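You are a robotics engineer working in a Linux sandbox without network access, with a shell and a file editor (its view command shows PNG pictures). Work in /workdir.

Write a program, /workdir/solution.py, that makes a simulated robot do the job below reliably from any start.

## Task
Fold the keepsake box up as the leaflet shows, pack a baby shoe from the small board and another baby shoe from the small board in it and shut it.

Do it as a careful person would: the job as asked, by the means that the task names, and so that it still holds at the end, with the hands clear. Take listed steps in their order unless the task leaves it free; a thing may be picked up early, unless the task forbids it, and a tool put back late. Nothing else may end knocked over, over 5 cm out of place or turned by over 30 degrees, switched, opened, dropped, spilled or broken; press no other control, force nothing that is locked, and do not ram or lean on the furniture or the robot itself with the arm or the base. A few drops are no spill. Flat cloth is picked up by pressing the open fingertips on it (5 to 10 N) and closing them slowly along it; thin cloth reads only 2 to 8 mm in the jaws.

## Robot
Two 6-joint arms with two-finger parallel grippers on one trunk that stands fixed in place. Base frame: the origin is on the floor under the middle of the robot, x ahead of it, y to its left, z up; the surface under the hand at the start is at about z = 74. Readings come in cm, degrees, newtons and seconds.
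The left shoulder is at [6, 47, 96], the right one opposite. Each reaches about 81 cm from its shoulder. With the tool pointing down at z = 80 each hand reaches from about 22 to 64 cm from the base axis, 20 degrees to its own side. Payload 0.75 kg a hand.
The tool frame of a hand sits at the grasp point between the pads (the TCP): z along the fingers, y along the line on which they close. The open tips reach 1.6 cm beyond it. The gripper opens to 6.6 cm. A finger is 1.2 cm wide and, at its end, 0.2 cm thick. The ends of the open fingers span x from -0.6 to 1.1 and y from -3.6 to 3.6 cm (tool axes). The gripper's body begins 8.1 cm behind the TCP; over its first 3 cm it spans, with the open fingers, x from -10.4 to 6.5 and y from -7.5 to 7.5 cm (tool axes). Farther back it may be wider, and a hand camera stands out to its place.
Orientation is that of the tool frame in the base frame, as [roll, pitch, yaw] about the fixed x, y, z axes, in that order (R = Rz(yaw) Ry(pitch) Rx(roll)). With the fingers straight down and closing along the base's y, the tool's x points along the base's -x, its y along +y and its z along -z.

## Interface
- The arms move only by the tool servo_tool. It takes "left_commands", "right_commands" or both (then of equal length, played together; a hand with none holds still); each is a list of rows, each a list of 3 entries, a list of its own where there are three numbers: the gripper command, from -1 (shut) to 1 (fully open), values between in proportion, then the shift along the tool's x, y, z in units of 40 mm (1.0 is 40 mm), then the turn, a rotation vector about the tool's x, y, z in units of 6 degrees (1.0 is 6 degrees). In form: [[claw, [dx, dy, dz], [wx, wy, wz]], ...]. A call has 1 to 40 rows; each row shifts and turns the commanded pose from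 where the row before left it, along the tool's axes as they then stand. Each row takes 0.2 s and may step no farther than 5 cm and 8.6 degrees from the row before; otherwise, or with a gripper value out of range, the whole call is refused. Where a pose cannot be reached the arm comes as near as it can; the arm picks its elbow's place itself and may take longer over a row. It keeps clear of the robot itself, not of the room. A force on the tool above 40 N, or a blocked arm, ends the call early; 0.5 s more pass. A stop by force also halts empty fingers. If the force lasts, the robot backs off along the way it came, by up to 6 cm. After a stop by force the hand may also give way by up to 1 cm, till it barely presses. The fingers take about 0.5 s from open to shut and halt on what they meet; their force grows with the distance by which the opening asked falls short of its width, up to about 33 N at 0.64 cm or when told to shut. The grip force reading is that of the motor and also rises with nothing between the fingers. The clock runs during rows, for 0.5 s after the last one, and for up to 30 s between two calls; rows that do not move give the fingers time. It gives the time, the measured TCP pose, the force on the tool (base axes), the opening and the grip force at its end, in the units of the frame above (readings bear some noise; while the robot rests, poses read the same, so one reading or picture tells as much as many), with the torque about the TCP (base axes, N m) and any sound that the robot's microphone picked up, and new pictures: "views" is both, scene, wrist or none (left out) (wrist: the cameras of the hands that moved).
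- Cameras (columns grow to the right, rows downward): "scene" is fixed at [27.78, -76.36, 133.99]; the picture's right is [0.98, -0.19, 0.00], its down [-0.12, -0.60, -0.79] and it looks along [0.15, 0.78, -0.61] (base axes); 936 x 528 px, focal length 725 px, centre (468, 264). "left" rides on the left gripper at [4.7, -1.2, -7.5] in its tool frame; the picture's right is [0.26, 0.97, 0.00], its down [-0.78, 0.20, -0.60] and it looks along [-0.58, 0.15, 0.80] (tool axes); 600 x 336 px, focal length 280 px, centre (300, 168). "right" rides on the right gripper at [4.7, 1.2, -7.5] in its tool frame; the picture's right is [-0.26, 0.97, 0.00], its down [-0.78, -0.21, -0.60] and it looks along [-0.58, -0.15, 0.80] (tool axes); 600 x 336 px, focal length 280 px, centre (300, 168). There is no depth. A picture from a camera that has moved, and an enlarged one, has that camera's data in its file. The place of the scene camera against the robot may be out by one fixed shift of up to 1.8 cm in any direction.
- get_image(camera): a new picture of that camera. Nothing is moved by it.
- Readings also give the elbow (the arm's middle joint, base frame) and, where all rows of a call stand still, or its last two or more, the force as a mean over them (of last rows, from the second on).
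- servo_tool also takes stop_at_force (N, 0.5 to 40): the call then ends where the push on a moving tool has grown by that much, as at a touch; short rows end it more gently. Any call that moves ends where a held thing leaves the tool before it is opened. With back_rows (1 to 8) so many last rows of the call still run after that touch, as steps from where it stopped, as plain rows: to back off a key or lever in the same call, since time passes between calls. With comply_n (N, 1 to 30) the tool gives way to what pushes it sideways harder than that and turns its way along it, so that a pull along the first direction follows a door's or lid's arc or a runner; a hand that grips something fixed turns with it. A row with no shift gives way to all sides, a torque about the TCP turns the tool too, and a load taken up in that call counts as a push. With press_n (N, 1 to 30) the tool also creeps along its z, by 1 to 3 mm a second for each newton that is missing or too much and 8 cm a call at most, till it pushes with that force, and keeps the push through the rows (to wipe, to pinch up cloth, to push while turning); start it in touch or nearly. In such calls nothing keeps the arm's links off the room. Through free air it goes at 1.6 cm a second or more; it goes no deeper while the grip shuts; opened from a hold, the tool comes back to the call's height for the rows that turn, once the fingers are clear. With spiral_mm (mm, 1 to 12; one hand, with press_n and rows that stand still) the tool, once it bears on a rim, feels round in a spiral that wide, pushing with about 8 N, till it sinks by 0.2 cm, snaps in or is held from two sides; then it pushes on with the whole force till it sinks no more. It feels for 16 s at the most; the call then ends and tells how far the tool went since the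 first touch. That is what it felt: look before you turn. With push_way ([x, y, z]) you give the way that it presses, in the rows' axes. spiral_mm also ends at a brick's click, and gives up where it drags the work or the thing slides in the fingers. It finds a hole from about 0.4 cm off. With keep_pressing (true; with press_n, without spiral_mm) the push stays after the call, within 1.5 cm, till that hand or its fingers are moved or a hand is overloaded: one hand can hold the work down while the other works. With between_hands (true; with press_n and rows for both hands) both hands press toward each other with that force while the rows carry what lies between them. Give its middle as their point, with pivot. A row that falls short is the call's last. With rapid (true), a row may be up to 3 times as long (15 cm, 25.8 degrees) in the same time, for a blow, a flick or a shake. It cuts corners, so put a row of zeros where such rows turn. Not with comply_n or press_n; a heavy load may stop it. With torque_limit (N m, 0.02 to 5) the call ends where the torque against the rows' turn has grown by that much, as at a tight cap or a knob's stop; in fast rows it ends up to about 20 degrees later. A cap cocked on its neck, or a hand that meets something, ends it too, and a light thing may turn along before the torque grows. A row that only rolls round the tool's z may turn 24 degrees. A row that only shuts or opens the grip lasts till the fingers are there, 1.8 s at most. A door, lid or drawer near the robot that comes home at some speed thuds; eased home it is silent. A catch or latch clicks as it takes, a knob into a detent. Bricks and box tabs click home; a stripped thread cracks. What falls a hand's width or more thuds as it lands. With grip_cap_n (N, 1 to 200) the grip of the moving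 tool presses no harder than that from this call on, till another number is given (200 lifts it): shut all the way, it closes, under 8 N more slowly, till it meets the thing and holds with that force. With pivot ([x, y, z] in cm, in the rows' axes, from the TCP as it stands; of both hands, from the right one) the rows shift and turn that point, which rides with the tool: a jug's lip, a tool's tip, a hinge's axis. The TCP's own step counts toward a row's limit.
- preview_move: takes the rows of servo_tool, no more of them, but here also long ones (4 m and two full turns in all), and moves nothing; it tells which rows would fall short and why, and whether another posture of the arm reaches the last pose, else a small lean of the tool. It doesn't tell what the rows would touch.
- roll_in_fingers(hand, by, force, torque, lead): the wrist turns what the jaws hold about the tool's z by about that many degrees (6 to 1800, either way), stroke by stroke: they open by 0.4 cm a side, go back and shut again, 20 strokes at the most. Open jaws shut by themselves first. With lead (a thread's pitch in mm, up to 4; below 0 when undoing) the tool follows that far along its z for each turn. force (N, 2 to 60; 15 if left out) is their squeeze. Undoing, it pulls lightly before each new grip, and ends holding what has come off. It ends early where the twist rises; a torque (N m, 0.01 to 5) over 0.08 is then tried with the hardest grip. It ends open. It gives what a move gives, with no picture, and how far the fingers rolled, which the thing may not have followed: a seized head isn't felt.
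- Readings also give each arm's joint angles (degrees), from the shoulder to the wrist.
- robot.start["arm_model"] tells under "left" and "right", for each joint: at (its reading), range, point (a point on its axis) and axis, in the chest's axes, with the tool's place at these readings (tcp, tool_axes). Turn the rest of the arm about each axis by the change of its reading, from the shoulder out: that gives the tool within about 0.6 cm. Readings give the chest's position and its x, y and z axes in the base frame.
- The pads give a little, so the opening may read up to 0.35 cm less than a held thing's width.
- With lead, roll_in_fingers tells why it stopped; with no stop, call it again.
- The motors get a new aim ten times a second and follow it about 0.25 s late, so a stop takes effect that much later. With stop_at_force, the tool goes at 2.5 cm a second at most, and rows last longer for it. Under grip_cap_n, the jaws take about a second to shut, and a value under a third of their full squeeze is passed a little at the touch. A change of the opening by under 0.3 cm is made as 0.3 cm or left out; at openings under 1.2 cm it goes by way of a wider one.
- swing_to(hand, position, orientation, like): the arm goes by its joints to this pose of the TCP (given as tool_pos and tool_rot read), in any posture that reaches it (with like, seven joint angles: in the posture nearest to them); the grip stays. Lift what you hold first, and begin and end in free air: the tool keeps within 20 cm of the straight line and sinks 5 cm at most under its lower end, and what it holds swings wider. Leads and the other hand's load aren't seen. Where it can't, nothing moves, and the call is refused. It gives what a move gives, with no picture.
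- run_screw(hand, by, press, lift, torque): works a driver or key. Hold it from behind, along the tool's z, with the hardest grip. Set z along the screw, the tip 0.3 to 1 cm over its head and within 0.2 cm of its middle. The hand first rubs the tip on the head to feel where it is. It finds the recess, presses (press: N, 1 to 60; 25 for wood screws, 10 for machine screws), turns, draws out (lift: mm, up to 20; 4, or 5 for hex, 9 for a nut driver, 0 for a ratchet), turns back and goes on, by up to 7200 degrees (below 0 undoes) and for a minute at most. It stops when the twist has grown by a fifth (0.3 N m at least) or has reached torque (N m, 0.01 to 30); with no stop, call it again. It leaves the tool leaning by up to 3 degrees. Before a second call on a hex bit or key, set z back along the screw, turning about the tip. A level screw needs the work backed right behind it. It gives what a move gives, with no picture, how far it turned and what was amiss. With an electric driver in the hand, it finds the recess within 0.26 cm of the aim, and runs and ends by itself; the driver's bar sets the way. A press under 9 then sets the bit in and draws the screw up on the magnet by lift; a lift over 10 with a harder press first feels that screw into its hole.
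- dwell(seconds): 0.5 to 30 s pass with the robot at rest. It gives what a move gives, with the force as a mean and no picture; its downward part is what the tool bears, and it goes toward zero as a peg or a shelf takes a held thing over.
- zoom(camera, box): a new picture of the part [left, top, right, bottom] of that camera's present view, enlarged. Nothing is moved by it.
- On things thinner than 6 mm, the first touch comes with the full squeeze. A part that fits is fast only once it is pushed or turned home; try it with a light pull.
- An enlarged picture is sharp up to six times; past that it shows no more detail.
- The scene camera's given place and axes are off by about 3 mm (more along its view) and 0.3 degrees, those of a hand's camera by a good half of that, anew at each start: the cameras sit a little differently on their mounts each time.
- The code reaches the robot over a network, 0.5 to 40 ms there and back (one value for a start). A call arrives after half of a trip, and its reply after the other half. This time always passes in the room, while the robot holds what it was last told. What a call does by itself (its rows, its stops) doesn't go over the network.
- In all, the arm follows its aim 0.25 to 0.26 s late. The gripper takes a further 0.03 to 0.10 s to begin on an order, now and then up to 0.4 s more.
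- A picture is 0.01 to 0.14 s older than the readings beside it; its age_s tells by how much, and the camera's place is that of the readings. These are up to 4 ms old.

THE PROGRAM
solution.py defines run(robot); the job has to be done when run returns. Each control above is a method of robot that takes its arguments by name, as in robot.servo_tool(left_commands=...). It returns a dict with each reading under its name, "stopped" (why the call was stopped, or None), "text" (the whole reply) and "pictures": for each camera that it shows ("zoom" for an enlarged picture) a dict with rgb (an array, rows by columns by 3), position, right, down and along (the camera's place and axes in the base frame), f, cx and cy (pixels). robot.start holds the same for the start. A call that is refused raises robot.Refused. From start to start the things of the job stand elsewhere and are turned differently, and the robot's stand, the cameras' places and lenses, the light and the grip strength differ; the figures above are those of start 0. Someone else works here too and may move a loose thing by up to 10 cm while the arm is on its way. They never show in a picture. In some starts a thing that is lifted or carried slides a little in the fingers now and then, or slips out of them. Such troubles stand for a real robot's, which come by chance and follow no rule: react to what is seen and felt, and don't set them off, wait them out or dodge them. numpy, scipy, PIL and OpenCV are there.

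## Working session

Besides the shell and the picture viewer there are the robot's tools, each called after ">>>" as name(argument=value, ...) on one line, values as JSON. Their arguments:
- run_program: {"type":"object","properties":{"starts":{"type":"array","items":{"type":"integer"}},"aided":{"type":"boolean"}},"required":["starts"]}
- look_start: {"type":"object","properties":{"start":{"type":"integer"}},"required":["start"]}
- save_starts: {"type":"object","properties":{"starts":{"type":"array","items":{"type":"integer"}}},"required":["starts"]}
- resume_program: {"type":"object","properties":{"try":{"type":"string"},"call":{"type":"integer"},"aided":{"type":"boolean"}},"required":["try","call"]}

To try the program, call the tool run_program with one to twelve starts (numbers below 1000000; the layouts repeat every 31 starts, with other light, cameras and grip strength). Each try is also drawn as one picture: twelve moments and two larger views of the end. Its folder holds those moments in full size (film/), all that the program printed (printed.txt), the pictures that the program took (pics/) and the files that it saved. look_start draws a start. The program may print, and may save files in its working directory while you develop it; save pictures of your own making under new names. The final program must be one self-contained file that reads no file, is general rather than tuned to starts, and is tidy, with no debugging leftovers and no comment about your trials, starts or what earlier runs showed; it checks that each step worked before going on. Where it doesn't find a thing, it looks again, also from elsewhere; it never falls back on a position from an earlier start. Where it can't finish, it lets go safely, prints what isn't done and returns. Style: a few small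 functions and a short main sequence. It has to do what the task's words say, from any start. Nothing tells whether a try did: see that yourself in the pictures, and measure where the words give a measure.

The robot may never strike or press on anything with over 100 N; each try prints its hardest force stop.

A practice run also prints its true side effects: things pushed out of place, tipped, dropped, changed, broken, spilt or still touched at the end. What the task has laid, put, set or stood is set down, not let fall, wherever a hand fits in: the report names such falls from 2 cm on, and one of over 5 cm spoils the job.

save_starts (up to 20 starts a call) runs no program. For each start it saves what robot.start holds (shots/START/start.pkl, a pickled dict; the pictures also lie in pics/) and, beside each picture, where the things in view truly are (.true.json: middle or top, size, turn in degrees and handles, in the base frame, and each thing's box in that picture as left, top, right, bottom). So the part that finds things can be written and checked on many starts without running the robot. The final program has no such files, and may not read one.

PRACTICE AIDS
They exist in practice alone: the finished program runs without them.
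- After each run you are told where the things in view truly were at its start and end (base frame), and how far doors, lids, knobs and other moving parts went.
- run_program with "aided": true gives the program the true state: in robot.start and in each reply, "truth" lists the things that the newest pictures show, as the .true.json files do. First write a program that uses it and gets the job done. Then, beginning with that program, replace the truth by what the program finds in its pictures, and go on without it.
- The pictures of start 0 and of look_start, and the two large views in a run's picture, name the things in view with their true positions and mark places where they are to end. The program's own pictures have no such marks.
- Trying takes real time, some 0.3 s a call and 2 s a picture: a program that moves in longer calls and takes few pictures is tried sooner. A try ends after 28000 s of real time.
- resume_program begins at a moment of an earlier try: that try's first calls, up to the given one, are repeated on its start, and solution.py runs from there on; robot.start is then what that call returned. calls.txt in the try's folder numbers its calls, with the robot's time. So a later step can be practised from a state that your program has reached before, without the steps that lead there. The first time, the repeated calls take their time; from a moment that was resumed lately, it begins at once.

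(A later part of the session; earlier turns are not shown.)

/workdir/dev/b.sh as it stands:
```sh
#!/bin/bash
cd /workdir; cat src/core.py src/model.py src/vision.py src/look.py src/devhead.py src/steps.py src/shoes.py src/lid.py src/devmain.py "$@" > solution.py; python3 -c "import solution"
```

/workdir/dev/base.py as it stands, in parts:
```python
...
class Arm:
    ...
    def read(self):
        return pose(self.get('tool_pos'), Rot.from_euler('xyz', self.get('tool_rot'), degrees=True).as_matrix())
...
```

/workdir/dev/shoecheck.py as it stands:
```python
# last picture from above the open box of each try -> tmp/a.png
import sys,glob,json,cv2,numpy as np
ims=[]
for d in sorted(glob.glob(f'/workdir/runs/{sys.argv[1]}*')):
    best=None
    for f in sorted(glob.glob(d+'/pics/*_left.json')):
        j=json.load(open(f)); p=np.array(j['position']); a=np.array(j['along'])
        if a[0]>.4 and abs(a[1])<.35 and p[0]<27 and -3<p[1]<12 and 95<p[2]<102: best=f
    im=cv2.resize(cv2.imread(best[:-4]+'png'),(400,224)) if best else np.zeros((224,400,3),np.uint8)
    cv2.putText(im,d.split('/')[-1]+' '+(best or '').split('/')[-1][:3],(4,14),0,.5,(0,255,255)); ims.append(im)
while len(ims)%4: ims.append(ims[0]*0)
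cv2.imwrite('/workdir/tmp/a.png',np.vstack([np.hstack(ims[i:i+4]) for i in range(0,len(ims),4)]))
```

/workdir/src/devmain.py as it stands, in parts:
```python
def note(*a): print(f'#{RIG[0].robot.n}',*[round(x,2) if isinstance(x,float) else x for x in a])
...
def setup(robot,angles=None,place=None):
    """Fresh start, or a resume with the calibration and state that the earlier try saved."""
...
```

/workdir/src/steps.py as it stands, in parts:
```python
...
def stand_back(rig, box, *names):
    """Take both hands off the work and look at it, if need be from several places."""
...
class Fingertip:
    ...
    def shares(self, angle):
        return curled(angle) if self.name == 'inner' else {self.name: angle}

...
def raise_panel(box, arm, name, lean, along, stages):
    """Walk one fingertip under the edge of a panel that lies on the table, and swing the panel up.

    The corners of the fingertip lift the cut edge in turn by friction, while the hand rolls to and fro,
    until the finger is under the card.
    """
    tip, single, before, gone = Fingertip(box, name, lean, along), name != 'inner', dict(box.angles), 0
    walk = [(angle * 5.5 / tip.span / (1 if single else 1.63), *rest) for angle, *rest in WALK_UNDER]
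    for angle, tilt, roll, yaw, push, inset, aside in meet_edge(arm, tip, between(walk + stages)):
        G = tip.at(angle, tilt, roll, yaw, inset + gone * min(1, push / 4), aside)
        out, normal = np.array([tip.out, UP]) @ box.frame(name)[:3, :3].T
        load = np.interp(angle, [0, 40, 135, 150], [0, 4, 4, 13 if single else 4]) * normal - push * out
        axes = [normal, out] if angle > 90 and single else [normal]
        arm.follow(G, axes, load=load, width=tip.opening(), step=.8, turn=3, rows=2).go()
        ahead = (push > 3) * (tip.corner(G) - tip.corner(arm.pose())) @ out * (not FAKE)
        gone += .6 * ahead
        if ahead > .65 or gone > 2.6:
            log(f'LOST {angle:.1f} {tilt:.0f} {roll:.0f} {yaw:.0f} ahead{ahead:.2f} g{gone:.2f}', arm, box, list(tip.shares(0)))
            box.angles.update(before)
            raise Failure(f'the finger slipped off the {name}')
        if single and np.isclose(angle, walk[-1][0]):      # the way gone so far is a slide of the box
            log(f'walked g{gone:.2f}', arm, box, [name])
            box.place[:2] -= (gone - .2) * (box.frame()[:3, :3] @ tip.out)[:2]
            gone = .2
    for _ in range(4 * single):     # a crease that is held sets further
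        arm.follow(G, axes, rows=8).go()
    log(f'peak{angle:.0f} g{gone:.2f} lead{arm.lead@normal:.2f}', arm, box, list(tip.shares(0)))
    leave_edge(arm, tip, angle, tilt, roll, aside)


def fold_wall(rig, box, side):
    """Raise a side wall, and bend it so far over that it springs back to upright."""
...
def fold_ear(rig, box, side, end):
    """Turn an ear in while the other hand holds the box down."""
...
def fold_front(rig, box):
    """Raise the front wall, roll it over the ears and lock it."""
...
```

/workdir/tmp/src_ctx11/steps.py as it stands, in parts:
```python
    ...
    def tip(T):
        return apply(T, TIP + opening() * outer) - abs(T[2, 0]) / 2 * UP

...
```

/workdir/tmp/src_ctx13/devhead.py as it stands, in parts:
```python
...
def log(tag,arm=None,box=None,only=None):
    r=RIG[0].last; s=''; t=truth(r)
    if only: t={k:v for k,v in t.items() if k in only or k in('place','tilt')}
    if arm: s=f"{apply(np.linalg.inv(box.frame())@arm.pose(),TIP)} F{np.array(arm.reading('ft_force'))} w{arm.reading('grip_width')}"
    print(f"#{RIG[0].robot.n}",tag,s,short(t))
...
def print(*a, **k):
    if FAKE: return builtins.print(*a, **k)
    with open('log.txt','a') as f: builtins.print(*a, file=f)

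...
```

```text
truly, at the start (base frame, cm): keepsake box middle [39.9, -0.4, 74.1], turned -167.0 degrees; baby shoe middle [35.8, 27.2, 76.2], turned -110.0 degrees; keepsake box inside top [39.9, -0.6, 74.3], turned -167.0 degrees; baby shoe middle [49.1, 22.8, 76.2], turned -105.0 degrees; keepsake box right back ear middle [31.6, -13.3, 74.1], turned to 0.0 degrees (shut 90.0, open 0.0); keepsake box right side middle [29.2, -2.8, 74.1], turned to -0.0 degrees (shut 90.0, open 0.0); keepsake box back wall middle [42.3, -11.0, 74.1], turned to -0.0 degrees (shut 90.0, open 0.0); keepsake box right lid wing middle [35.1, -23.7, 74.1], turned to 0.0 degrees (shut 90.0, open 0.0); keepsake box lid middle [44.6, -21.2, 74.1], turned to 0.0 degrees (shut 90.0, open 0.0); small board middle [42.4, 25.1, 74.2], turned -108.0 degrees; keepsake box right front ear middle [26.8, 7.7, 74.1], turned to -0.0 degrees (shut 90.0, open 0.0); keepsake box left back ear middle [52.9, -8.4, 74.1], turned to 0.0 degrees (shut 90.0, open 0.0); keepsake box front wall middle [37.4, 10.3, 74.1], turned to -0.0 degrees (shut 90.0, open 0.0); keepsake box left side middle [50.5, 2.0, 74.1], turned to -0.0 degrees (shut 90.0, open 0.0); keepsake box inner wall middle [36.1, 16.2, 74.1], turned to -0.0 degrees (shut 90.0, open 0.0); keepsake box wall top middle [36.7, 13.3, 74.1], turned to -0.0 degrees (shut 90.0, open 0.0)
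truly, at the end (base frame, cm): keepsake box wall top middle [35.4, 2.9, 79.7], turned to 81.2 degrees (shut 90.0, open 0.0); keepsake box front wall middle [35.4, 3.3, 76.9], turned to 89.6 degrees (shut 90.0, open 0.0); small board middle [42.4, 25.0, 74.2], turned -108.0 degrees; keepsake box inner wall middle [35.4, 2.6, 77.0], turned to 98.0 degrees (shut 90.0, open 0.0); keepsake box lid middle [35.5, -5.6, 79.4], turned to 93.9 degrees (shut 90.0, open 0.0); keepsake box right side middle [27.3, -5.0, 76.9], turned to 89.5 degrees (shut 90.0, open 0.0); keepsake box back wall middle [35.6, -13.2, 76.9], turned to 87.9 degrees (shut 90.0, open 0.0); keepsake box left side middle [43.7, -4.8, 76.9], turned to 89.6 degrees (shut 90.0, open 0.0); red network plug middle [41.3, -64.6, 75.8], turned 0.0 degrees; black power plug middle [36.5, -69.3, 75.8], turned 0.0 degrees
truly, parts that move: keepsake box right back ear turns from 90 (shut) to 0 (open) degrees: 0 at the start, -38.2 to 154 on the way, 89.5 at the end; keepsake box right side turns from 90 (shut) to 0 (open) degrees: -0 at the start, -0 to 148.9 on the way, 89.5 at the end; keepsake box back wall turns from 90 (shut) to 0 (open) degrees: -0 at the start, -1.2 to 90.5 on the way, 87.9 at the end; keepsake box right lid wing turns from 90 (shut) to 0 (open) degrees: 0 at the start, 0 to 160.8 on the way, 91.9 at the end; keepsake box lid turns from 90 (shut) to 0 (open) degrees: 0 at the start, -0.2 to 93.9 on the way, 93.9 at the end; keepsake box right front ear turns from 90 (shut) to 0 (open) degrees: -0 at the start, -38.2 to 153.4 on the way, 89.6 at the end; keepsake box left back ear turns from 90 (shut) to 0 (open) degrees: 0 at the start, -40.8 to 153.2 on the way, 89.5 at the end; keepsake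 box front wall turns from 90 (shut) to 0 (open) degrees: -0 at the start, -3 to 90.5 on the way, 89.6 at the end

start 119: the program ran to its end; ended at 1289 s after 725 calls; force stops 0; side effects: none; picture: runs/091_start119/film.png
truly, at the start (base frame, cm): keepsake box middle [39.1, 2.7, 74.1], turned 156.0 degrees; baby shoe middle [48.8, 29.4, 76.2], turned -80.0 degrees; keepsake box inside top [39.1, 2.5, 74.3], turned 156.0 degrees; baby shoe middle [34.9, 27.8, 76.2], turned -85.0 degrees; keepsake box back wall middle [34.8, -7.3, 74.1], turned to -0.0 degrees (shut 90.0, open 0.0); small board middle [41.8, 28.7, 74.2], turned -83.0 degrees; keepsake box right back ear middle [24.8, -2.8, 74.1], turned to 0.0 degrees (shut 90.0, open 0.0); keepsake box left back ear middle [44.8, -11.6, 74.1], turned to 0.0 degrees (shut 90.0, open 0.0); keepsake box lid middle [30.6, -16.9, 74.1], turned to 0.0 degrees (shut 90.0, open 0.0); keepsake box right side middle [29.1, 7.0, 74.1], turned to -0.0 degrees (shut 90.0, open 0.0); keepsake box left side middle [49.1, -1.7, 74.1], turned to -0.0 degrees (shut 90.0, open 0.0); keepsake box right lid wing middle [21.5, -13.2, 74.1], turned to 0.0 degrees (shut 90.0, open 0.0); keepsake box left lid wing middle [39.5, -21.1, 74.1], turned to 0.0 degrees (shut 90.0, open 0.0); keepsake box inner wall middle [46.0, 18.3, 74.1], turned to -0.0 degrees (shut 90.0, open 0.0); keepsake box wall top middle [44.8, 15.5, 74.1], turned to -0.0 degrees (shut 90.0, open 0.0); keepsake box front wall middle [43.5, 12.7, 74.1], turned to -0.0 degrees (shut 90.0, open 0.0)
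truly, at the end (base frame, cm): keepsake box wall top middle [35.3, 3.6, 79.7], turned to 81.2 degrees (shut 90.0, open 0.0); keepsake box front wall middle [35.3, 3.9, 76.9], turned to 89.6 degrees (shut 90.0, open 0.0); keepsake box inner wall middle [35.3, 3.2, 77.0], turned to 98.0 degrees (shut 90.0, open 0.0); keepsake box lid flap middle [35.3, 2.8, 76.8], turned to 85.8 degrees (shut 90.0, open 0.0); small board middle [41.7, 28.5, 74.2], turned -83.0 degrees; keepsake box lid middle [35.3, -4.9, 79.4], turned to 94.0 degrees (shut 90.0, open 0.0); keepsake box right side middle [27.1, -4.2, 76.9], turned to 89.6 degrees (shut 90.0, open 0.0); keepsake box right lid wing middle [27.6, -4.7, 77.3], turned to 90.8 degrees (shut 90.0, open 0.0); keepsake box back wall middle [35.2, -12.5, 76.9], turned to 87.9 degrees (shut 90.0, open 0.0); keepsake box left side middle [43.4, -4.3, 76.9], turned to 90.0 degrees (shut 90.0, open 0.0); red network plug middle [41.3, -64.6, 75.8], turned 0.0 degrees; black power plug middle [36.5, -69.3, 75.8], turned 0.0 degrees; keepsake box leaflet middle [72.0, 6.8, 87.3], turned -82.0 degrees
truly, parts that move: keepsake box back wall turns from 90 (shut) to 0 (open) degrees: -0 at the start, -1 to 90.5 on the way, 87.9 at the end; keepsake box right back ear turns from 90 (shut) to 0 (open) degrees: 0 at the start, -46 to 153.7 on the way, 89.5 at the end; keepsake box left back ear turns from 90 (shut) to 0 (open) degrees: 0 at the start, -65.9 to 152.4 on the way, 89.5 at the end; keepsake box lid turns from 90 (shut) to 0 (open) degrees: 0 at the start, -0.1 to 94 on the way, 94 at the end; keepsake box right side turns from 90 (shut) to 0 (open) degrees: -0 at the start, -0 to 151.7 on the way, 89.6 at the end; keepsake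 box left side turns from 90 (shut) to 0 (open) degrees: -0 at the start, -0 to 156.8 on the way, 90 at the end; keepsake box right lid wing turns from 90 (shut) to 0 (open) degrees: 0 at the start, 0 to 159.3 on the way, 90.8 at the end; keepsake box left lid wing turns from 90 (shut) to 0 (open) degrees: 0 at the start, 0 to 168.7 on the way, 98.6 at the end

start 120: the program ran to its end; ended at 1289 s after 737 calls; force stops 0; side effects: none; picture: runs/091_start120/film.png
truly, at the start (base frame, cm): keepsake box middle [48.9, -2.9, 74.1], turned 177.0 degrees; baby shoe middle [36.6, 26.8, 76.2], turned 95.0 degrees; keepsake box inside top [48.9, -3.1, 74.3], turned 177.0 degrees; baby shoe middle [50.6, 27.2, 76.2], turned 90.0 degrees; keepsake box right side middle [38.0, -2.4, 74.1], turned to -0.0 degrees (shut 90.0, open 0.0); keepsake box right back ear middle [37.5, -13.1, 74.1], turned to 0.0 degrees (shut 90.0, open 0.0); keepsake box right front ear middle [38.6, 8.4, 74.1], turned to -0.0 degrees (shut 90.0, open 0.0); small board middle [43.6, 26.9, 74.2], turned 92.0 degrees; keepsake box back wall middle [48.3, -13.8, 74.1], turned to -0.0 degrees (shut 90.0, open 0.0); keepsake box right lid wing middle [38.0, -24.0, 74.1], turned to 0.0 degrees (shut 90.0, open 0.0); keepsake box inner wall middle [49.8, 14.1, 74.1], turned to -0.0 degrees (shut 90.0, open 0.0); keepsake box front wall middle [49.5, 8.0, 74.1], turned to -0.0 degrees (shut 90.0, open 0.0); keepsake box wall top middle [49.6, 11.1, 74.1], turned to -0.0 degrees (shut 90.0, open 0.0); keepsake box lid middle [47.8, -24.2, 74.1], turned to 0.0 degrees (shut 90.0, open 0.0); keepsake box left side middle [59.8, -3.5, 74.1], turned to -0.0 degrees (shut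 90.0, open 0.0); keepsake box left back ear middle [59.2, -14.2, 74.1], turned to 0.0 degrees (shut 90.0, open 0.0)
truly, at the end (base frame, cm): keepsake box wall top middle [35.7, 3.1, 79.7], turned to 82.0 degrees (shut 90.0, open 0.0); keepsake box front wall middle [35.7, 3.4, 76.9], turned to 89.5 degrees (shut 90.0, open 0.0); keepsake box inner wall middle [35.7, 2.7, 77.0], turned to 97.2 degrees (shut 90.0, open 0.0); small board middle [43.5, 26.9, 74.2], turned 92.0 degrees; keepsake box lid middle [35.6, -5.4, 79.4], turned to 94.1 degrees (shut 90.0, open 0.0); keepsake box right side middle [27.4, -4.6, 76.9], turned to 89.6 degrees (shut 90.0, open 0.0); keepsake box right lid wing middle [27.9, -5.1, 77.3], turned to 90.7 degrees (shut 90.0, open 0.0); keepsake box back wall middle [35.4, -13.0, 76.9], turned to 87.8 degrees (shut 90.0, open 0.0); keepsake box left side middle [43.7, -4.9, 76.9], turned to 89.9 degrees (shut 90.0, open 0.0); red network plug middle [46.3, -64.6, 75.8], turned 0.0 degrees; black power plug middle [41.5, -69.3, 75.8], turned 0.0 degrees
truly, parts that move: keepsake box right side turns from 90 (shut) to 0 (open) degrees: -0 at the start, -0 to 150.9 on the way, 89.6 at the end; keepsake box right back ear turns from 90 (shut) to 0 (open) degrees: 0 at the start, -45.7 to 154 on the way, 89.7 at the end; keepsake box right front ear turns from 90 (shut) to 0 (open) degrees: -0 at the start, -45.8 to 154.4 on the way, 89.6 at the end; keepsake box back wall turns from 90 (shut) to 0 (open) degrees: -0 at the start, -0.9 to 90.4 on the way, 87.8 at the end; keepsake box right lid wing turns from 90 (shut) to 0 (open) degrees: 0 at the start, 0 to 159.3 on the way, 90.7 at the end; keepsake box inner wall turns from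 90 (shut) to 0 (open) degrees: -0 at the start, -0 to 109.3 on the way, 97.2 at the end; keepsake box front wall turns from 90 (shut) to 0 (open) degrees: -0 at the start, -2.9 to 90.5 on the way, 89.5 at the end; keepsake box wall top turns from 90 (shut) to 0 (open) degrees: -0 at the start, -0 to 98.3 on the way, 82 at the end

start 121: the program ran to its end; ended at 1261 s after 720 calls; force stops 0; side effects: none; picture: runs/091_start121/film.png
truly, at the start (base frame, cm): keepsake box middle [36.3, -10.8, 74.1], turned -168.0 degrees; baby shoe middle [51.0, 27.8, 76.2], turned 100.0 degrees; keepsake box inside top [36.3, -10.9, 74.3], turned -168.0 degrees; baby shoe middle [37.3, 24.7, 76.2], turned 105.0 degrees; keepsake box right side middle [25.6, -13.1, 74.1], turned to -0.0 degrees (shut 90.0, open 0.0); keepsake box front wall middle [33.9, -0.1, 74.1], turned to -0.0 degrees (shut 90.0, open 0.0); keepsake box back wall middle [38.6, -21.5, 74.1], turned to -0.0 degrees (shut 90.0, open 0.0); keepsake box right front ear middle [23.3, -2.6, 74.1], turned to -0.0 degrees (shut 90.0, open 0.0); keepsake box left side middle [46.9, -8.5, 74.1], turned to -0.0 degrees (shut 90.0, open 0.0); keepsake box wall top middle [33.3, 2.9, 74.1], turned to -0.0 degrees (shut 90.0, open 0.0); small board middle [44.2, 26.2, 74.2], turned 102.0 degrees; keepsake box right back ear middle [27.9, -23.6, 74.1], turned to 0.0 degrees (shut 90.0, open 0.0); keepsake box inner wall middle [32.7, 5.9, 74.1], turned to -0.0 degrees (shut 90.0, open 0.0); keepsake box left front ear middle [44.6, 2.0, 74.1], turned to -0.0 degrees (shut 90.0, open 0.0); keepsake box left back ear middle [49.2, -19.0, 74.1], turned to 0.0 degrees (shut 90.0, open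 0.0); keepsake box lid middle [40.8, -31.6, 74.1], turned to 0.0 degrees (shut 90.0, open 0.0)
truly, at the end (base frame, cm): keepsake box wall top middle [34.6, 3.9, 79.7], turned to 82.9 degrees (shut 90.0, open 0.0); keepsake box front wall middle [34.6, 4.2, 76.9], turned to 89.5 degrees (shut 90.0, open 0.0); keepsake box inner wall middle [34.6, 3.5, 77.0], turned to 96.6 degrees (shut 90.0, open 0.0); keepsake box lid flap middle [34.6, 3.1, 76.8], turned to 85.3 degrees (shut 90.0, open 0.0); small board middle [44.4, 26.1, 74.2], turned 103.0 degrees; keepsake box lid middle [34.7, -4.7, 79.4], turned to 94.1 degrees (shut 90.0, open 0.0); keepsake box right side middle [26.6, -4.0, 76.9], turned to 89.9 degrees (shut 90.0, open 0.0); keepsake box right lid wing middle [27.1, -4.5, 77.2], turned to 91.6 degrees (shut 90.0, open 0.0); keepsake box back wall middle [34.8, -12.2, 76.9], turned to 87.8 degrees (shut 90.0, open 0.0); keepsake box left side middle [42.9, -3.9, 76.9], turned to 89.9 degrees (shut 90.0, open 0.0); red network plug middle [36.3, -64.6, 75.8], turned 0.0 degrees; black power plug middle [31.5, -69.3, 75.8], turned 0.0 degrees
truly, parts that move: keepsake box right side turns from 90 (shut) to 0 (open) degrees: -0 at the start, -0 to 154.7 on the way, 89.9 at the end; keepsake box front wall turns from 90 (shut) to 0 (open) degrees: -0 at the start, -2.7 to 90.5 on the way, 89.5 at the end; keepsake box back wall turns from 90 (shut) to 0 (open) degrees: -0 at the start, -0.7 to 90.5 on the way, 87.8 at the end; keepsake box right front ear turns from 90 (shut) to 0 (open) degrees: -0 at the start, -57.2 to 154.3 on the way, 89.6 at the end; keepsake box left side turns from 90 (shut) to 0 (open) degrees: -0 at the start, -0 to 157.9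 on the way, 89.9 at the end; keepsake box wall top turns from 90 (shut) to 0 (open) degrees: -0 at the start, -0 to 98.3 on the way, 82.9 at the end; keepsake box right back ear turns from 90 (shut) to 0 (open) degrees: 0 at the start, -57.2 to 154.1 on the way, 89.5 at the end; keepsake box inner wall turns from 90 (shut) to 0 (open) degrees: -0 at the start, -0 to 109.4 on the way, 96.6 at the end

start 122: the program ran to its end; ended at 1285 s after 726 calls; force stops 0; side effects: none; picture: runs/091_start122/film.png
truly, at the start (base frame, cm): keepsake box middle [44.2, -2.0, 74.1], turned 158.0 degrees; baby shoe middle [41.2, 30.7, 76.2], turned -82.0 degrees; keepsake box inside top [44.1, -2.2, 74.3], turned 158.0 degrees; baby shoe middle [55.0, 33.2, 76.2], turned -77.0 degrees; small board middle [48.1, 32.0, 74.2], turned -80.0 degrees; keepsake box right side middle [34.1, 2.0, 74.1], turned to -0.0 degrees (shut 90.0, open 0.0); keepsake box right back ear middle [30.1, -8.0, 74.1], turned to 0.0 degrees (shut 90.0, open 0.0); keepsake box back wall middle [40.1, -12.2, 74.1], turned to -0.0 degrees (shut 90.0, open 0.0); keepsake box right front ear middle [38.1, 12.0, 74.1], turned to -0.0 degrees (shut 90.0, open 0.0); keepsake box front wall middle [48.3, 8.1, 74.1], turned to -0.0 degrees (shut 90.0, open 0.0); keepsake box right lid wing middle [27.0, -18.5, 74.1], turned to 0.0 degrees (shut 90.0, open 0.0); keepsake box inner wall middle [50.6, 13.8, 74.1], turned to -0.0 degrees (shut 90.0, open 0.0); keepsake box lid middle [36.3, -21.8, 74.1], turned to 0.0 degrees (shut 90.0, open 0.0); keepsake box left side middle [54.3, -6.1, 74.1], turned to -0.0 degrees (shut 90.0, open 0.0); keepsake box wall top middle [49.4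, 11.0, 74.1], turned to -0.0 degrees (shut 90.0, open 0.0); keepsake box left back ear middle [50.3, -16.1, 74.1], turned to 0.0 degrees (shut 90.0, open 0.0)
truly, at the end (base frame, cm): keepsake box wall top middle [34.7, 3.6, 79.7], turned to 82.0 degrees (shut 90.0, open 0.0); keepsake box front wall middle [34.7, 3.9, 76.9], turned to 89.5 degrees (shut 90.0, open 0.0); keepsake box inner wall middle [34.7, 3.2, 77.0], turned to 97.2 degrees (shut 90.0, open 0.0); keepsake box lid flap middle [34.7, 2.7, 76.8], turned to 85.7 degrees (shut 90.0, open 0.0); keepsake box lid middle [34.7, -5.0, 79.4], turned to 94.1 degrees (shut 90.0, open 0.0); keepsake box right side middle [26.6, -4.3, 76.9], turned to 89.6 degrees (shut 90.0, open 0.0); keepsake box right lid wing middle [27.1, -4.7, 77.3], turned to 91.3 degrees (shut 90.0, open 0.0); small board middle [48.2, 31.8, 74.2], turned -80.0 degrees; red network plug middle [41.3, -59.6, 75.8], turned 0.0 degrees; keepsake box back wall middle [34.8, -12.5, 76.9], turned to 87.8 degrees (shut 90.0, open 0.0); keepsake box left side middle [42.9, -4.2, 76.9], turned to 89.6 degrees (shut 90.0, open 0.0); black power plug middle [36.5, -64.3, 75.8], turned 0.0 degrees
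truly, parts that move: keepsake box right side turns from 90 (shut) to 0 (open) degrees: -0 at the start, -0 to 151.8 on the way, 89.6 at the end; keepsake box right back ear turns from 90 (shut) to 0 (open) degrees: 0 at the start, -47 to 154.1 on the way, 89.5 at the end; keepsake box back wall turns from 90 (shut) to 0 (open) degrees: -0 at the start, -0.5 to 90.5 on the way, 87.8 at the end; keepsake box right front ear turns from 90 (shut) to 0 (open) degrees: -0 at the start, -47.1 to 154 on the way, 89.6 at the end; keepsake box front wall turns from 90 (shut) to 0 (open) degrees: -0 at the start, -2.6 to 90.5 on the way, 89.5 at the end; keepsake box right lid wing turns from 90 (shut) to 0 (open) degrees: 0 at the start, 0 to 160.6 on the way, 91.3 at the end; keepsake box inner wall turns from 90 (shut) to 0 (open) degrees: -0 at the start, -0 to 109.6 on the way, 97.2 at the end; keepsake box lid turns from 90 (shut) to 0 (open) degrees: 0 at the start, -0.1 to 94.1 on the way, 94.1 at the end

start 123: the program ran to its end; ended at 1269 s after 726 calls; force stops 0; side effects: none; picture: runs/091_start123/film.png
truly, at the start (base frame, cm): keepsake box middle [34.2, -1.2, 74.1], turned 143.0 degrees; baby shoe middle [32.8, 28.3, 76.2], turned -93.0 degrees; keepsake box inside top [34.1, -1.4, 74.3], turned 143.0 degrees; baby shoe middle [46.8, 28.1, 76.2], turned -88.0 degrees; keepsake box back wall middle [27.6, -10.0, 74.1], turned to -0.0 degrees (shut 90.0, open 0.0); keepsake box left side middle [42.9, -7.8, 74.1], turned to -0.0 degrees (shut 90.0, open 0.0); keepsake box left back ear middle [36.4, -16.4, 74.1], turned to 0.0 degrees (shut 90.0, open 0.0); small board middle [39.8, 28.3, 74.2], turned -91.0 degrees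; keepsake box right side middle [25.4, 5.3, 74.1], turned to -0.0 degrees (shut 90.0, open 0.0); keepsake box front wall middle [40.7, 7.5, 74.1], turned to -0.0 degrees (shut 90.0, open 0.0); keepsake box left front ear middle [49.3, 0.8, 74.1], turned to -0.0 degrees (shut 90.0, open 0.0); keepsake box right front ear middle [31.9, 13.9, 74.1], turned to -0.0 degrees (shut 90.0, open 0.0); keepsake box wall top middle [42.6, 10.0, 74.1], turned to -0.0 degrees (shut 90.0, open 0.0); keepsake box lid middle [21.4, -18.3, 74.1], turned to -0.0 degrees (shut 90.0, open 0.0); keepsake box left lid wing middle [29.0, -24.5, 74.1], turned to 0.0 degrees (shut 90.0, open 0.0); keepsake box inner wall middle [44.4, 12.4, 74.1], turned to -0.0 degrees (shut 90.0, open 0.0)
truly, at the end (base frame, cm): keepsake box wall top middle [35.3, 3.7, 79.7], turned to 81.0 degrees (shut 90.0, open 0.0); keepsake box front wall middle [35.3, 4.0, 76.9], turned to 89.6 degrees (shut 90.0, open 0.0); small board middle [39.9, 27.9, 74.2], turned -91.0 degrees; keepsake box inner wall middle [35.3, 3.3, 77.0], turned to 98.1 degrees (shut 90.0, open 0.0); keepsake box lid flap middle [35.3, 2.9, 77.0], turned to 86.2 degrees (shut 90.0, open 0.0); keepsake box lid middle [35.4, -4.8, 79.4], turned to 93.7 degrees (shut 90.0, open 0.0); keepsake box right side middle [27.2, -4.2, 76.9], turned to 89.8 degrees (shut 90.0, open 0.0); keepsake box right lid wing middle [27.7, -4.7, 77.3], turned to 91.0 degrees (shut 90.0, open 0.0); keepsake box back wall middle [35.5, -12.4, 76.9], turned to 87.8 degrees (shut 90.0, open 0.0); keepsake box left side middle [43.5, -4.0, 76.9], turned to 89.7 degrees (shut 90.0, open 0.0); red network plug middle [36.3, -64.6, 75.8], turned 0.0 degrees;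 black power plug middle [31.5, -69.3, 75.8], turned 0.0 degrees
truly, parts that move: keepsake box back wall turns from 90 (shut) to 0 (open) degrees: -0 at the start, -0.6 to 90.5 on the way, 87.8 at the end; keepsake box left side turns from 90 (shut) to 0 (open) degrees: -0 at the start, -0 to 156.6 on the way, 89.7 at the end; keepsake box left back ear turns from 90 (shut) to 0 (open) degrees: 0 at the start, -63.3 to 153 on the way, 89.5 at the end; keepsake box right side turns from 90 (shut) to 0 (open) degrees: -0 at the start, -0 to 153 on the way, 89.8 at the end; keepsake box front wall turns from 90 (shut) to 0 (open) degrees: -0 at the start, -2.5 to 90.5 on the way, 89.6 at the end; keepsake box left front ear turns from 90 (shut) to 0 (open) degrees: -0 at the start, -63.4 to 151.5 on the way, 89.6 at the end; keepsake box right front ear turns from 90 (shut) to 0 (open) degrees: -0 at the start, -52 to 154.6 on the way, 89.6 at the end; keepsake box wall top turns from 90 (shut) to 0 (open) degrees: -0 at the start, -0 to 98.2 on the way, 81 at the end
```

```bash
cd /workdir; wc -c runs/091*/printed.txt; python3 dev/shoecheck.py 091; grep -il "left the tool\|thud" runs/091*/calls.txt; head -5 runs/091_start114/calls.txt; ls runs/091_start114
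```

```text
0 runs/091_start112/printed.txt
0 runs/091_start113/printed.txt
0 runs/091_start114/printed.txt
0 runs/091_start115/printed.txt
0 runs/091_start116/printed.txt
0 runs/091_start117/printed.txt
0 runs/091_start118/printed.txt
0 runs/091_start119/printed.txt
0 runs/091_start120/printed.txt
0 runs/091_start121/printed.txt
0 runs/091_start122/printed.txt
0 runs/091_start123/printed.txt
0 total
1 3.9 s servo_tool
2 4.9 s dwell
3 5.0 s get_image
4 5.0 s get_image
5 6.8 s servo_tool
calls.txt
film
film.png
pics
printed.txt
solution.py
```

View /workdir/tmp/a.png

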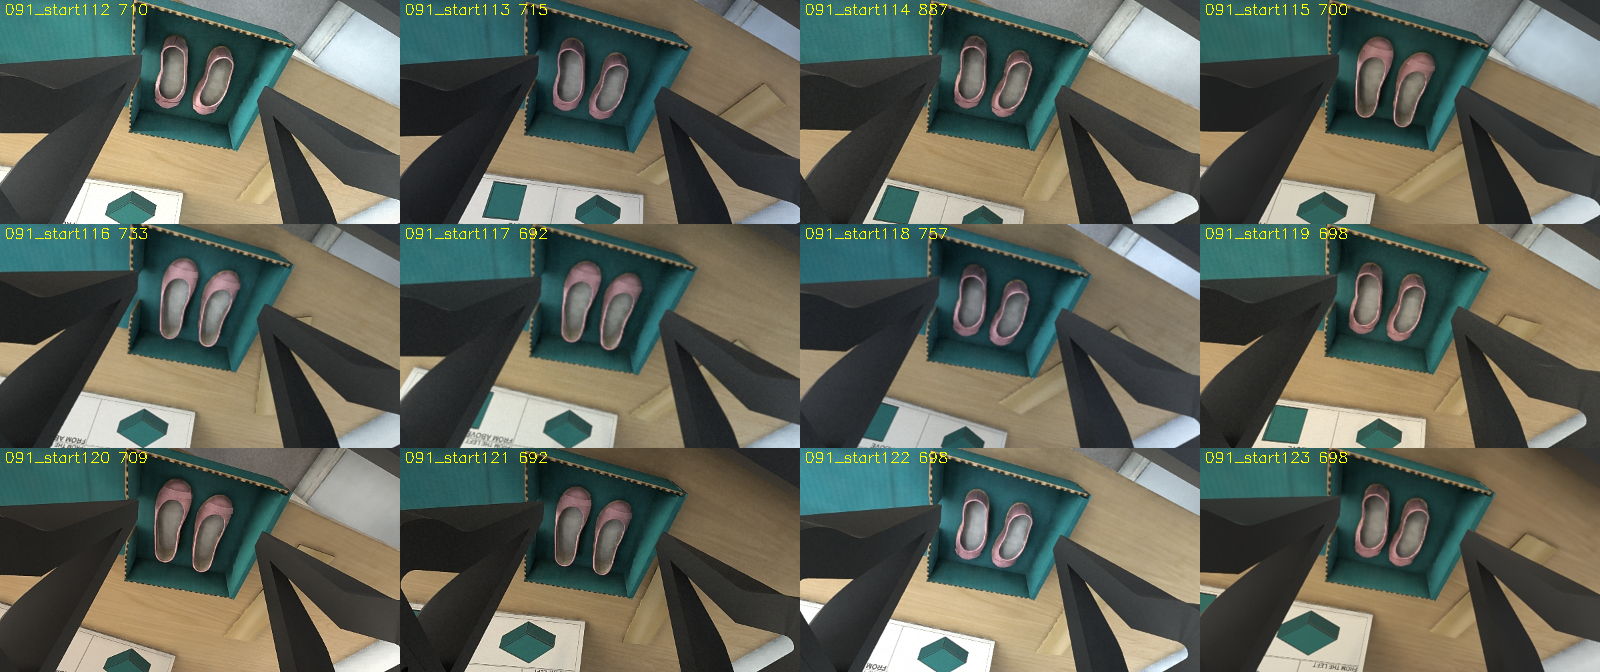

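View /workdir/runs/091_start114/film.png

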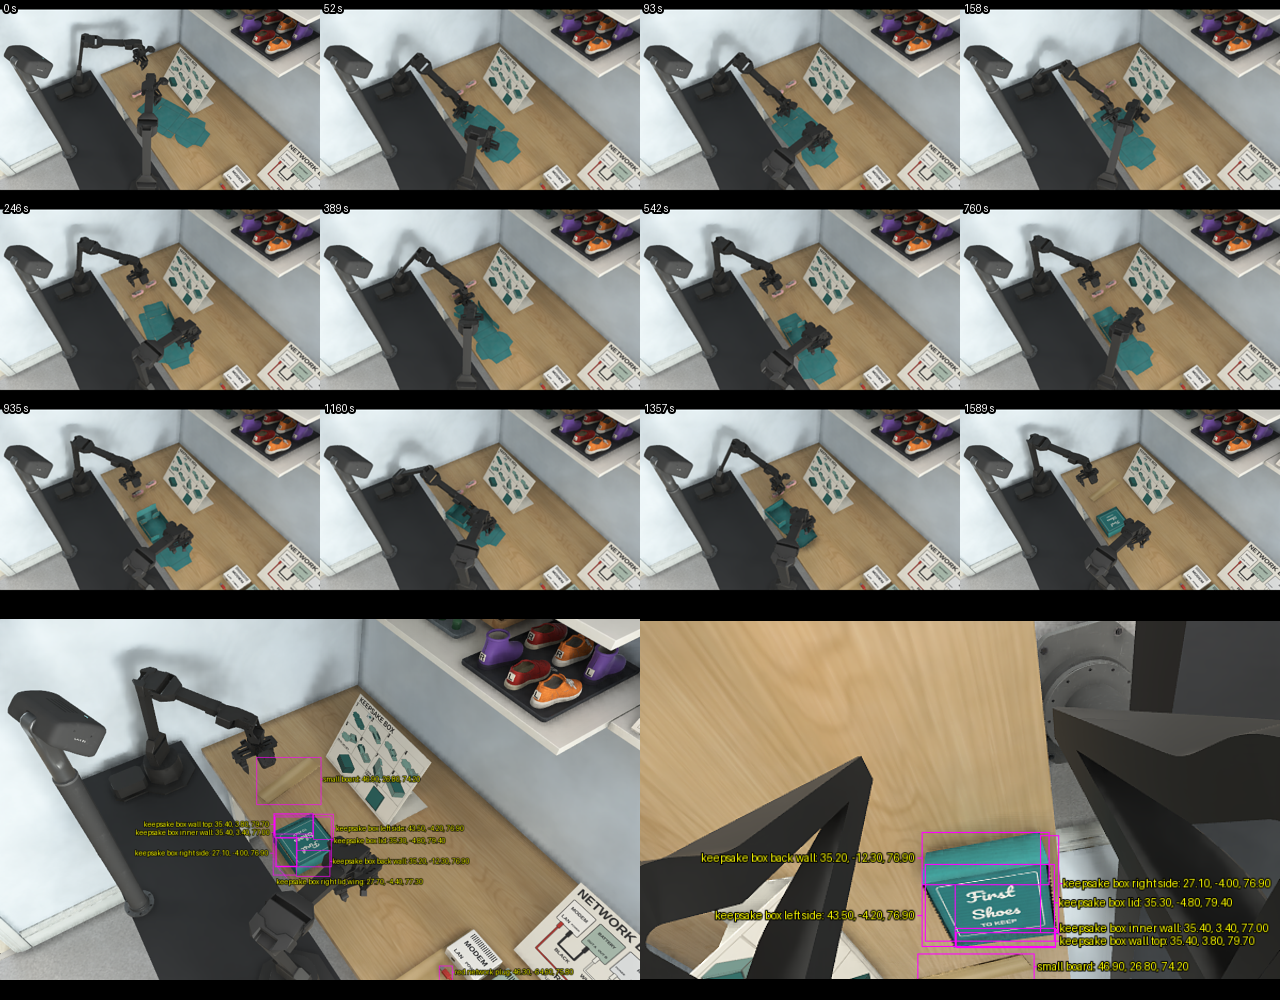

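```bash
cd /workdir; python3 - <<'E'
import glob,itertools
for d in sorted(glob.glob('runs/091*')):
    c=[l.split()[3] for l in open(d+'/calls.txt')]
    s=''.join({'servo_tool':'s','dwell':'','get_image':'|'}.get(x,'?') for x in c)
    print(d[-3:],len(c),' '.join(str(len(list(g))) for k,g in itertools.groupby(s) if k=='s'))
E
```

```text
112 738 1 1 1 1 1 1 1 10 1 10 1 1 47 1 4 1 1 47 1 4 1 1 6 1 1 7 1 4 1 1 7 1 4 1 1 7 1 4 1 1 47 1 1 22 1 4 1 4 1 1 47 1 5 1 1 47 1 4 1 1 40 1 1 1 1 6 6 1 1 1 6 6 1 1 1 4 1 4 1 1 6 12 14 5
113 742 1 1 1 1 1 1 1 12 1 10 1 1 47 1 4 1 1 47 1 4 1 1 7 1 1 7 1 4 1 1 7 1 1 6 1 4 1 1 47 1 1 25 1 3 1 4 1 4 1 1 47 1 5 1 1 47 1 4 1 1 40 1 1 1 1 6 6 1 1 1 6 6 1 1 1 4 1 4 1 1 6 12 14 5
114 909 1 1 1 1 1 1 1 13 1 11 1 11 1 9 1 1 47 1 4 1 1 47 1 4 1 1 7 1 1 7 1 4 1 1 7 1 1 6 1 4 1 1 29 1 4 1 1 26 1 4 1 1 26 1 4 1 1 47 1 1 22 1 4 1 4 1 1 47 1 5 1 1 47 1 4 1 1 40 1 1 1 1 6 6 1 1 1 6 6 1 1 1 4 1 4 1 1 6 12 14 5
115 727 1 1 1 1 1 1 1 14 1 1 47 1 4 1 1 47 1 4 1 1 7 1 1 7 1 4 1 1 7 1 4 1 1 7 1 4 1 1 47 1 1 23 1 4 1 4 1 1 47 1 5 1 1 47 1 4 1 1 40 1 1 1 1 6 6 1 1 1 6 6 1 1 1 4 1 4 1 1 6 12 14 5
116 758 1 1 1 1 1 1 1 12 1 10 1 10 1 1 47 1 4 1 1 47 1 4 1 1 7 1 1 7 1 4 1 1 7 1 4 1 1 7 1 4 1 1 47 1 1 22 1 4 1 4 1 1 47 1 5 1 1 47 1 4 1 1 40 1 1 1 1 6 6 1 1 1 6 6 1 1 1 4 1 4 1 1 6 12 14 5
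117 720 1 1 1 1 1 1 1 8 1 1 46 1 4 1 1 47 1 4 1 1 7 1 1 7 1 4 1 1 7 1 4 1 1 7 1 4 1 1 47 1 1 23 1 4 1 4 1 1 47 1 5 1 1 47 1 4 1 1 40 1 1 1 1 6 6 1 1 1 6 6 1 1 1 4 1 4 1 1 6 12 14 5
118 782 1 1 1 1 1 1 1 13 1 10 1 1 47 1 4 1 1 20 1 4 1 1 47 1 4 1 1 7 1 1 7 1 4 1 1 7 1 1 7 1 4 1 1 47 1 1 22 1 3 1 4 1 4 1 1 47 1 5 1 1 47 1 4 1 1 40 1 1 1 1 6 6 1 1 1 6 6 1 1 1 4 1 4 1 1 6 12 14 5
119 725 1 1 1 1 1 1 1 14 1 1 46 1 4 1 1 47 1 4 1 1 7 1 1 7 1 4 1 1 7 1 4 1 1 7 1 4 1 1 47 1 1 22 1 4 1 4 1 1 47 1 5 1 1 47 1 4 1 1 40 1 1 1 1 6 6 1 1 1 6 6 1 1 1 4 1 4 1 1 6 12 14 5
120 737 1 1 1 1 1 1 1 9 1 10 1 1 47 1 4 1 1 47 1 4 1 1 6 1 1 7 1 4 1 1 7 1 4 1 1 7 1 4 1 1 47 1 1 22 1 4 1 4 1 1 47 1 5 1 1 47 1 4 1 1 40 1 1 1 1 6 6 1 1 1 6 6 1 1 1 4 1 4 1 1 6 12 14 5
121 720 1 1 1 1 1 1 1 7 1 1 47 1 4 1 1 47 1 4 1 1 7 1 1 7 1 4 1 1 7 1 4 1 1 7 1 4 1 1 47 1 1 23 1 4 1 4 1 1 47 1 5 1 1 47 1 4 1 1 40 1 1 1 1 6 6 1 1 1 6 6 1 1 1 4 1 4 1 1 6 12 14 5
122 726 1 1 1 1 1 1 1 8 1 10 1 1 47 1 4 1 1 47 1 4 1 1 7 1 1 7 1 4 1 1 7 1 1 6 1 4 1 1 47 1 1 23 1 4 1 4 1 1 47 1 5 1 1 47 1 4 1 1 40 1 1 1 1 6 6 1 1 1 6 6 1 1 1 4 1 4 1 1 6 12 14 5
123 726 1 1 1 1 1 1 1 9 1 10 1 1 46 1 4 1 1 47 1 4 1 1 7 1 1 7 1 4 1 1 7 1 1 6 1 4 1 1 47 1 1 23 1 4 1 4 1 1 47 1 5 1 1 47 1 4 1 1 40 1 1 1 1 6 6 1 1 1 6 6 1 1 1 4 1 4 1 1 6 12 14 5
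```

```bash
cd /workdir; cat > src/x11.py <<'E'
def run(robot):
    rig, box = setup(robot)
    stand_back(rig, box)
    for side in ('far', 'near'):
        fold_wall(rig, box, side)
    for side, end in (('near', 'back'), ('near', 'front'), ('far', 'front'), ('far', 'back')):
        fold_ear(rig, box, side, end)
    note('STAGE ears')
    fold_front(rig, box)
E
cp src/steps.py tmp/steps_091.py
python3 - <<'E'
p='/workdir/src/steps.py'; s=open(p).read()
old="        gone += .6 * ahead\n"
new=old+"        log(f'  walk {angle:.1f} {tilt:.0f} {roll:.0f} {yaw:.0f} ahead{ahead:.2f} g{gone:.2f} lead{arm.lead@normal:.2f}', arm, box, list(tip.shares(0)))\n"
assert old in s; open(p,'w').write(s.replace(old,new))
E
dev/b.sh src/x11.py; grep -h -E "LOST" runs/0[6-9]*/log.txt | cut -c1-150 | tail -30
```

```text
#513 LOST 1.4 4 24 11 ahead1.31 g1.16 [ -7.5 -23.1   1.1] F[0.1 1.2 1.1] w6.56  [32.6, 6.0, 23.0]
#531 LOST 1.1 4 14 11 ahead0.87 g0.58 [ -8.3 -22.8   1.1] F[ 0.3  0.2 -2.1] w6.56  [32.6, 5.9, 23.0]
#561 LOST 1.4 12 14 11 ahead1.07 g1.01 [ -7.9 -23.2   1.7] F[ 1.8  1.8 -1.5] w6.56  [32.6, 5.8, 25.0]
#580 LOST 1.2 4 19 11 ahead1.38 g1.33 [ -7.4 -23.1   1.1] F[ 0.3  0.3 -0.5] w6.56  [32.7, 5.9, 25.0]
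#517 LOST 1.4 10 4 11 ahead0.13 g1.58 [ -7.6 -23.2   0.8] F[-6.2 -2.2 -3.1] w6.6 nwg=6 [32.7, 6.1, 25.0]
#592 LOST 1.4 11 9 11 ahead0.06 g1.52 [ -7.7 -23.3   1. ] F[-6.1 -3.  -3.7] w6.6 nwg=9 [33.1, 6.1, 26.0]
#623 LOST 1.4 4 24 11 ahead0.33 g1.61 [ -7.5 -23.3   0.7] F[-9.8 -7.7  4.2] w6.6 nwg=6 [33.0, 6.2, 25.0]
#693 LOST 1.4 10 14 -9 ahead0.09 g1.54 [ -7.7 -22.1   0.9] F[-8.4 -5.9 -0.9] w6.6 nwg=7 [33.2, 6.1, 26.0]
#724 LOST 1.4 4 24 11 ahead0.40 g1.66 [ -7.4 -23.2   0.7] F[-9.5 -7.8  4.8] w6.6 nwg=6 [33.0, 6.2, 25.0]
#150 LOST 1.1 12 14 11 ahead2.36 g1.79 [-7.8  3.9  1.6] F[ 2.1 -3.2 -2.3] w6.61  [40.9, -8.2, -13.0]
#549 LOST 0.7 4 0 11 ahead1.51 g0.90 [ -0.1 -28.8   0.8] F[ 0.  -0.1 -2.7] w6.59  [32.2, 6.6, 7.0]
#149 LOST 1.1 11 9 11 ahead2.28 g1.66 [-7.9  3.9  1.5] F[ 2.7 -2.8 -1.5] w6.6  [40.8, -8.3, -14.0]
#480 LOST 0.7 4 0 11 ahead1.24 g0.74 [ -8.  -23.1   1.4] F[-0.1 -0.2 -1.5] w6.56  [32.3, 5.5, 20.0]
#503 LOST 1.2 4 19 11 ahead1.38 g1.06 [ -7.6 -23.4   1.1] F[0.2 0.7 1.5] w6.56  [31.5, 5.7, 21.0]
#544 LOST 1.4 13 19 11 ahead0.11 g1.51 [ -7.7 -23.    1.1] F[-5.1 -3.  -4.1] w6.6 nwg=11 [32.5, 6.0, 24.0]
#482 LOST 1.1 4 14 11 ahead1.70 g1.31 [ -7.2 -23.    1.5] F[ 2.4  1.8 -1.6] w6.56  [33.7, 5.4, 22.0]
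#505 LOST 1.4 13 19 11 ahead0.12 g1.50 [ -7.7 -23.    1.2] F[-5.7 -1.1 -4.1] w6.59 nwg=12 [33.1, 5.9, 23.0]
#507 LOST 1.1 4 14 11 ahead1.56 g1.08 [ -7.5 -23.2   1.3] F[ 2.   2.9 -1.7] w6.6  [32.7, 5.9, 22.0]
#332 LOST 27.5 30 14 0 ahead0.46 g1.51 [ 0.8 14.4  5.7] F[ 3.9  0.2 -1.1] w6.6 inner=9 top=10 front=17 [35.3, -8.8, -1.0]
#318 LOST 27.5 30 14 0 ahead0.53 g1.63 [ 1.1 14.3  5.6] F[ 3.8  0.2 -2.3] w6.6 inner=9 top=10 front=16 [35.4, -8.5, 1.0]
#367 LOST 15.0 22 16 0 ahead0.35 g1.52 [ 0.9 14.9  3.6] F[ 4.2  0.5 -1.1] w6.6 inner=5 top=5 front=14 [35.4, -8.4, 1.0]
#503 LOST 2.2 14 24 6 ahead0.14 g1.58 [ -7.6 -22.8   1.3] F[-9.  -6.1  1.4] w6.59 nwg=13 [32.5, 5.9, 24.0]
#547 LOST 1.4 12 14 11 ahead0.06 g1.53 [ -7.7 -23.1   1.1] F[-6.  -2.7 -3.3] w6.59 nwg=12 [32.8, 5.9, 25.0]
#501 LOST 2.2 14 24 6 ahead0.08 g1.50 [ -7.7 -22.4   1.1] F[-9.9 -4.2 -1. ] w6.6 nwg=12 [32.6, 5.7, 23.0]
#152 LOST 1.1 14 24 11 ahead0.08 g1.52 [-9.   2.9  1.2] F[-6.  -0.7 -3.7] w6.6 nw=10 [41.6, -8.6, -15.0]
#66 LOST 0.6 4 0 11 ahead1.20 g0.72 [ 9.2 -2.   1.3] F[ 0.2 -1.  -0.6] w6.59  [35.6, -9.6, 0.0]
#585 LOST 0.7 4 0 11 ahead1.64 g0.99 [ -0.  -28.6   1.3] F[ 0.5  0.  -2.1] w6.58  [32.4, 5.9, 9.0]
#612 LOST 0.7 4 0 11 ahead1.43 g0.86 [ -0.  -28.8   1.1] F[ 0.2  0.2 -1.1] w6.58  [31.9, 6.4, 8.0]
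#639 LOST 0.7 4 0 11 ahead1.44 g0.86 [  0.  -28.8   1.2] F[-0.3  0.  -1.6] w6.58  [32.2, 6.3, 8.0]
#503 LOST 1.1 4 14 11 ahead1.54 g1.09 [ -7.5 -22.9   1.3] F[ 1.2  1.5 -1.4] w6.61  [32.8, 5.2, 22.0]
```

>>> run_program(starts=[114], aided=true)

```text
start 114: the program ran to its end; ended at 762 s after 417 calls; force stops 0; side effects: none; picture: runs/092_start114/film.png
truly, at the start (base frame, cm): keepsake box middle [46.2, -3.4, 74.1], turned -158.0 degrees; baby shoe middle [53.7, 28.5, 76.2], turned -75.0 degrees; keepsake box inside top [46.2, -3.5, 74.3], turned -158.0 degrees; baby shoe middle [40.0, 25.4, 76.2], turned -80.0 degrees; small board middle [46.9, 27.0, 74.2], turned -78.0 degrees; keepsake box right side middle [36.0, -7.4, 74.1], turned to -0.0 degrees (shut 90.0, open 0.0); keepsake box right front ear middle [32.1, 2.6, 74.1], turned to -0.0 degrees (shut 90.0, open 0.0); keepsake box inner wall middle [39.9, 12.5, 74.1], turned to -0.0 degrees (shut 90.0, open 0.0); keepsake box right back ear middle [40.0, -17.4, 74.1], turned to 0.0 degrees (shut 90.0, open 0.0); keepsake box front wall middle [42.2, 6.8, 74.1], turned to -0.0 degrees (shut 90.0, open 0.0); keepsake box left front ear middle [52.4, 10.6, 74.1], turned to -0.0 degrees (shut 90.0, open 0.0); keepsake box wall top middle [41.0, 9.7, 74.1], turned to -0.0 degrees (shut 90.0, open 0.0); keepsake box back wall middle [50.2, -13.5, 74.1], turned to -0.0 degrees (shut 90.0, open 0.0); keepsake box left side middle [56.3, 0.6, 74.1], turned to -0.0 degrees (shut 90.0, open 0.0); keepsake box right lid wing middle [45.0, -27.1, 74.1], turned to 0.0 degrees (shut 90.0, open 0.0); keepsake box left back ear middle [60.3, -9.4, 74.1], turned to 0.0 degrees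 (shut 90.0, open 0.0)
truly, at the end (base frame, cm): keepsake box middle [36.4, -7.9, 74.1], turned 179.0 degrees; baby shoe middle [53.7, 28.5, 76.2], turned -75.0 degrees; keepsake box inside top [36.4, -8.0, 74.3], turned 179.0 degrees; baby shoe middle [40.0, 25.4, 76.2], turned -80.0 degrees; keepsake box lid flap middle [35.9, -39.1, 74.2], turned to 0.1 degrees (shut 90.0, open 0.0); keepsake box wall top middle [36.6, 0.0, 79.7], turned to 80.5 degrees (shut 90.0, open 0.0); keepsake box lid middle [36.1, -29.2, 74.1], turned to 0.0 degrees (shut 90.0, open 0.0); keepsake box right front ear middle [31.4, 0.1, 76.9], turned to 89.6 degrees (shut 90.0, open 0.0); keepsake box front wall middle [36.6, 0.3, 76.9], turned to 89.6 degrees (shut 90.0, open 0.0); keepsake box right lid wing middle [26.2, -29.4, 74.2], turned to 0.2 degrees (shut 90.0, open 0.0); keepsake box inner wall middle [36.6, -0.4, 77.0], turned to 98.7 degrees (shut 90.0, open 0.0); keepsake box left front ear middle [41.8, -0.1, 76.9], turned to 89.6 degrees (shut 90.0, open 0.0); keepsake box left lid wing middle [45.9, -29.7, 74.2], turned to 0.1 degrees (shut 90.0, open 0.0); small board middle [46.9, 27.0, 74.2], turned -78.0 degrees; keepsake box back wall middle [36.2, -18.8, 74.1], turned to -0.0 degrees (shut 90.0, open 0.0); keepsake box right side middle [28.3, -7.7, 76.9], turned to 90.0 degrees (shut 90.0, open 0.0)
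truly, parts that move: keepsake box right side turns from 90 (shut) to 0 (open) degrees: -0 at the start, -0 to 155.3 on the way, 90 at the end; keepsake box right front ear turns from 90 (shut) to 0 (open) degrees: -0 at the start, -58.2 to 153.5 on the way, 89.6 at the end; keepsake box inner wall turns from 90 (shut) to 0 (open) degrees: -0 at the start, -0 to 109.1 on the way, 98.7 at the end; keepsake box right back ear turns from 90 (shut) to 0 (open) degrees: 0 at the start, -58.2 to 153.3 on the way, 90.2 at the end; keepsake box front wall turns from 90 (shut) to 0 (open) degrees: -0 at the start, -1.5 to 90.5 on the way, 89.6 at the end; keepsake box left front ear turns from 90 (shut) to 0 (open) degrees: -0 at the start, -32.9 to 151.6 on the way, 89.6 at the end; keepsake box wall top turns from 90 (shut) to 0 (open) degrees: -0 at the start, -0 to 98.2 on the way, 80.5 at the end; keepsake box back wall turns from 90 (shut) to 0 (open) degrees: -0 at the start, -0.6 to 0.9 on the way, -0 at the end
```

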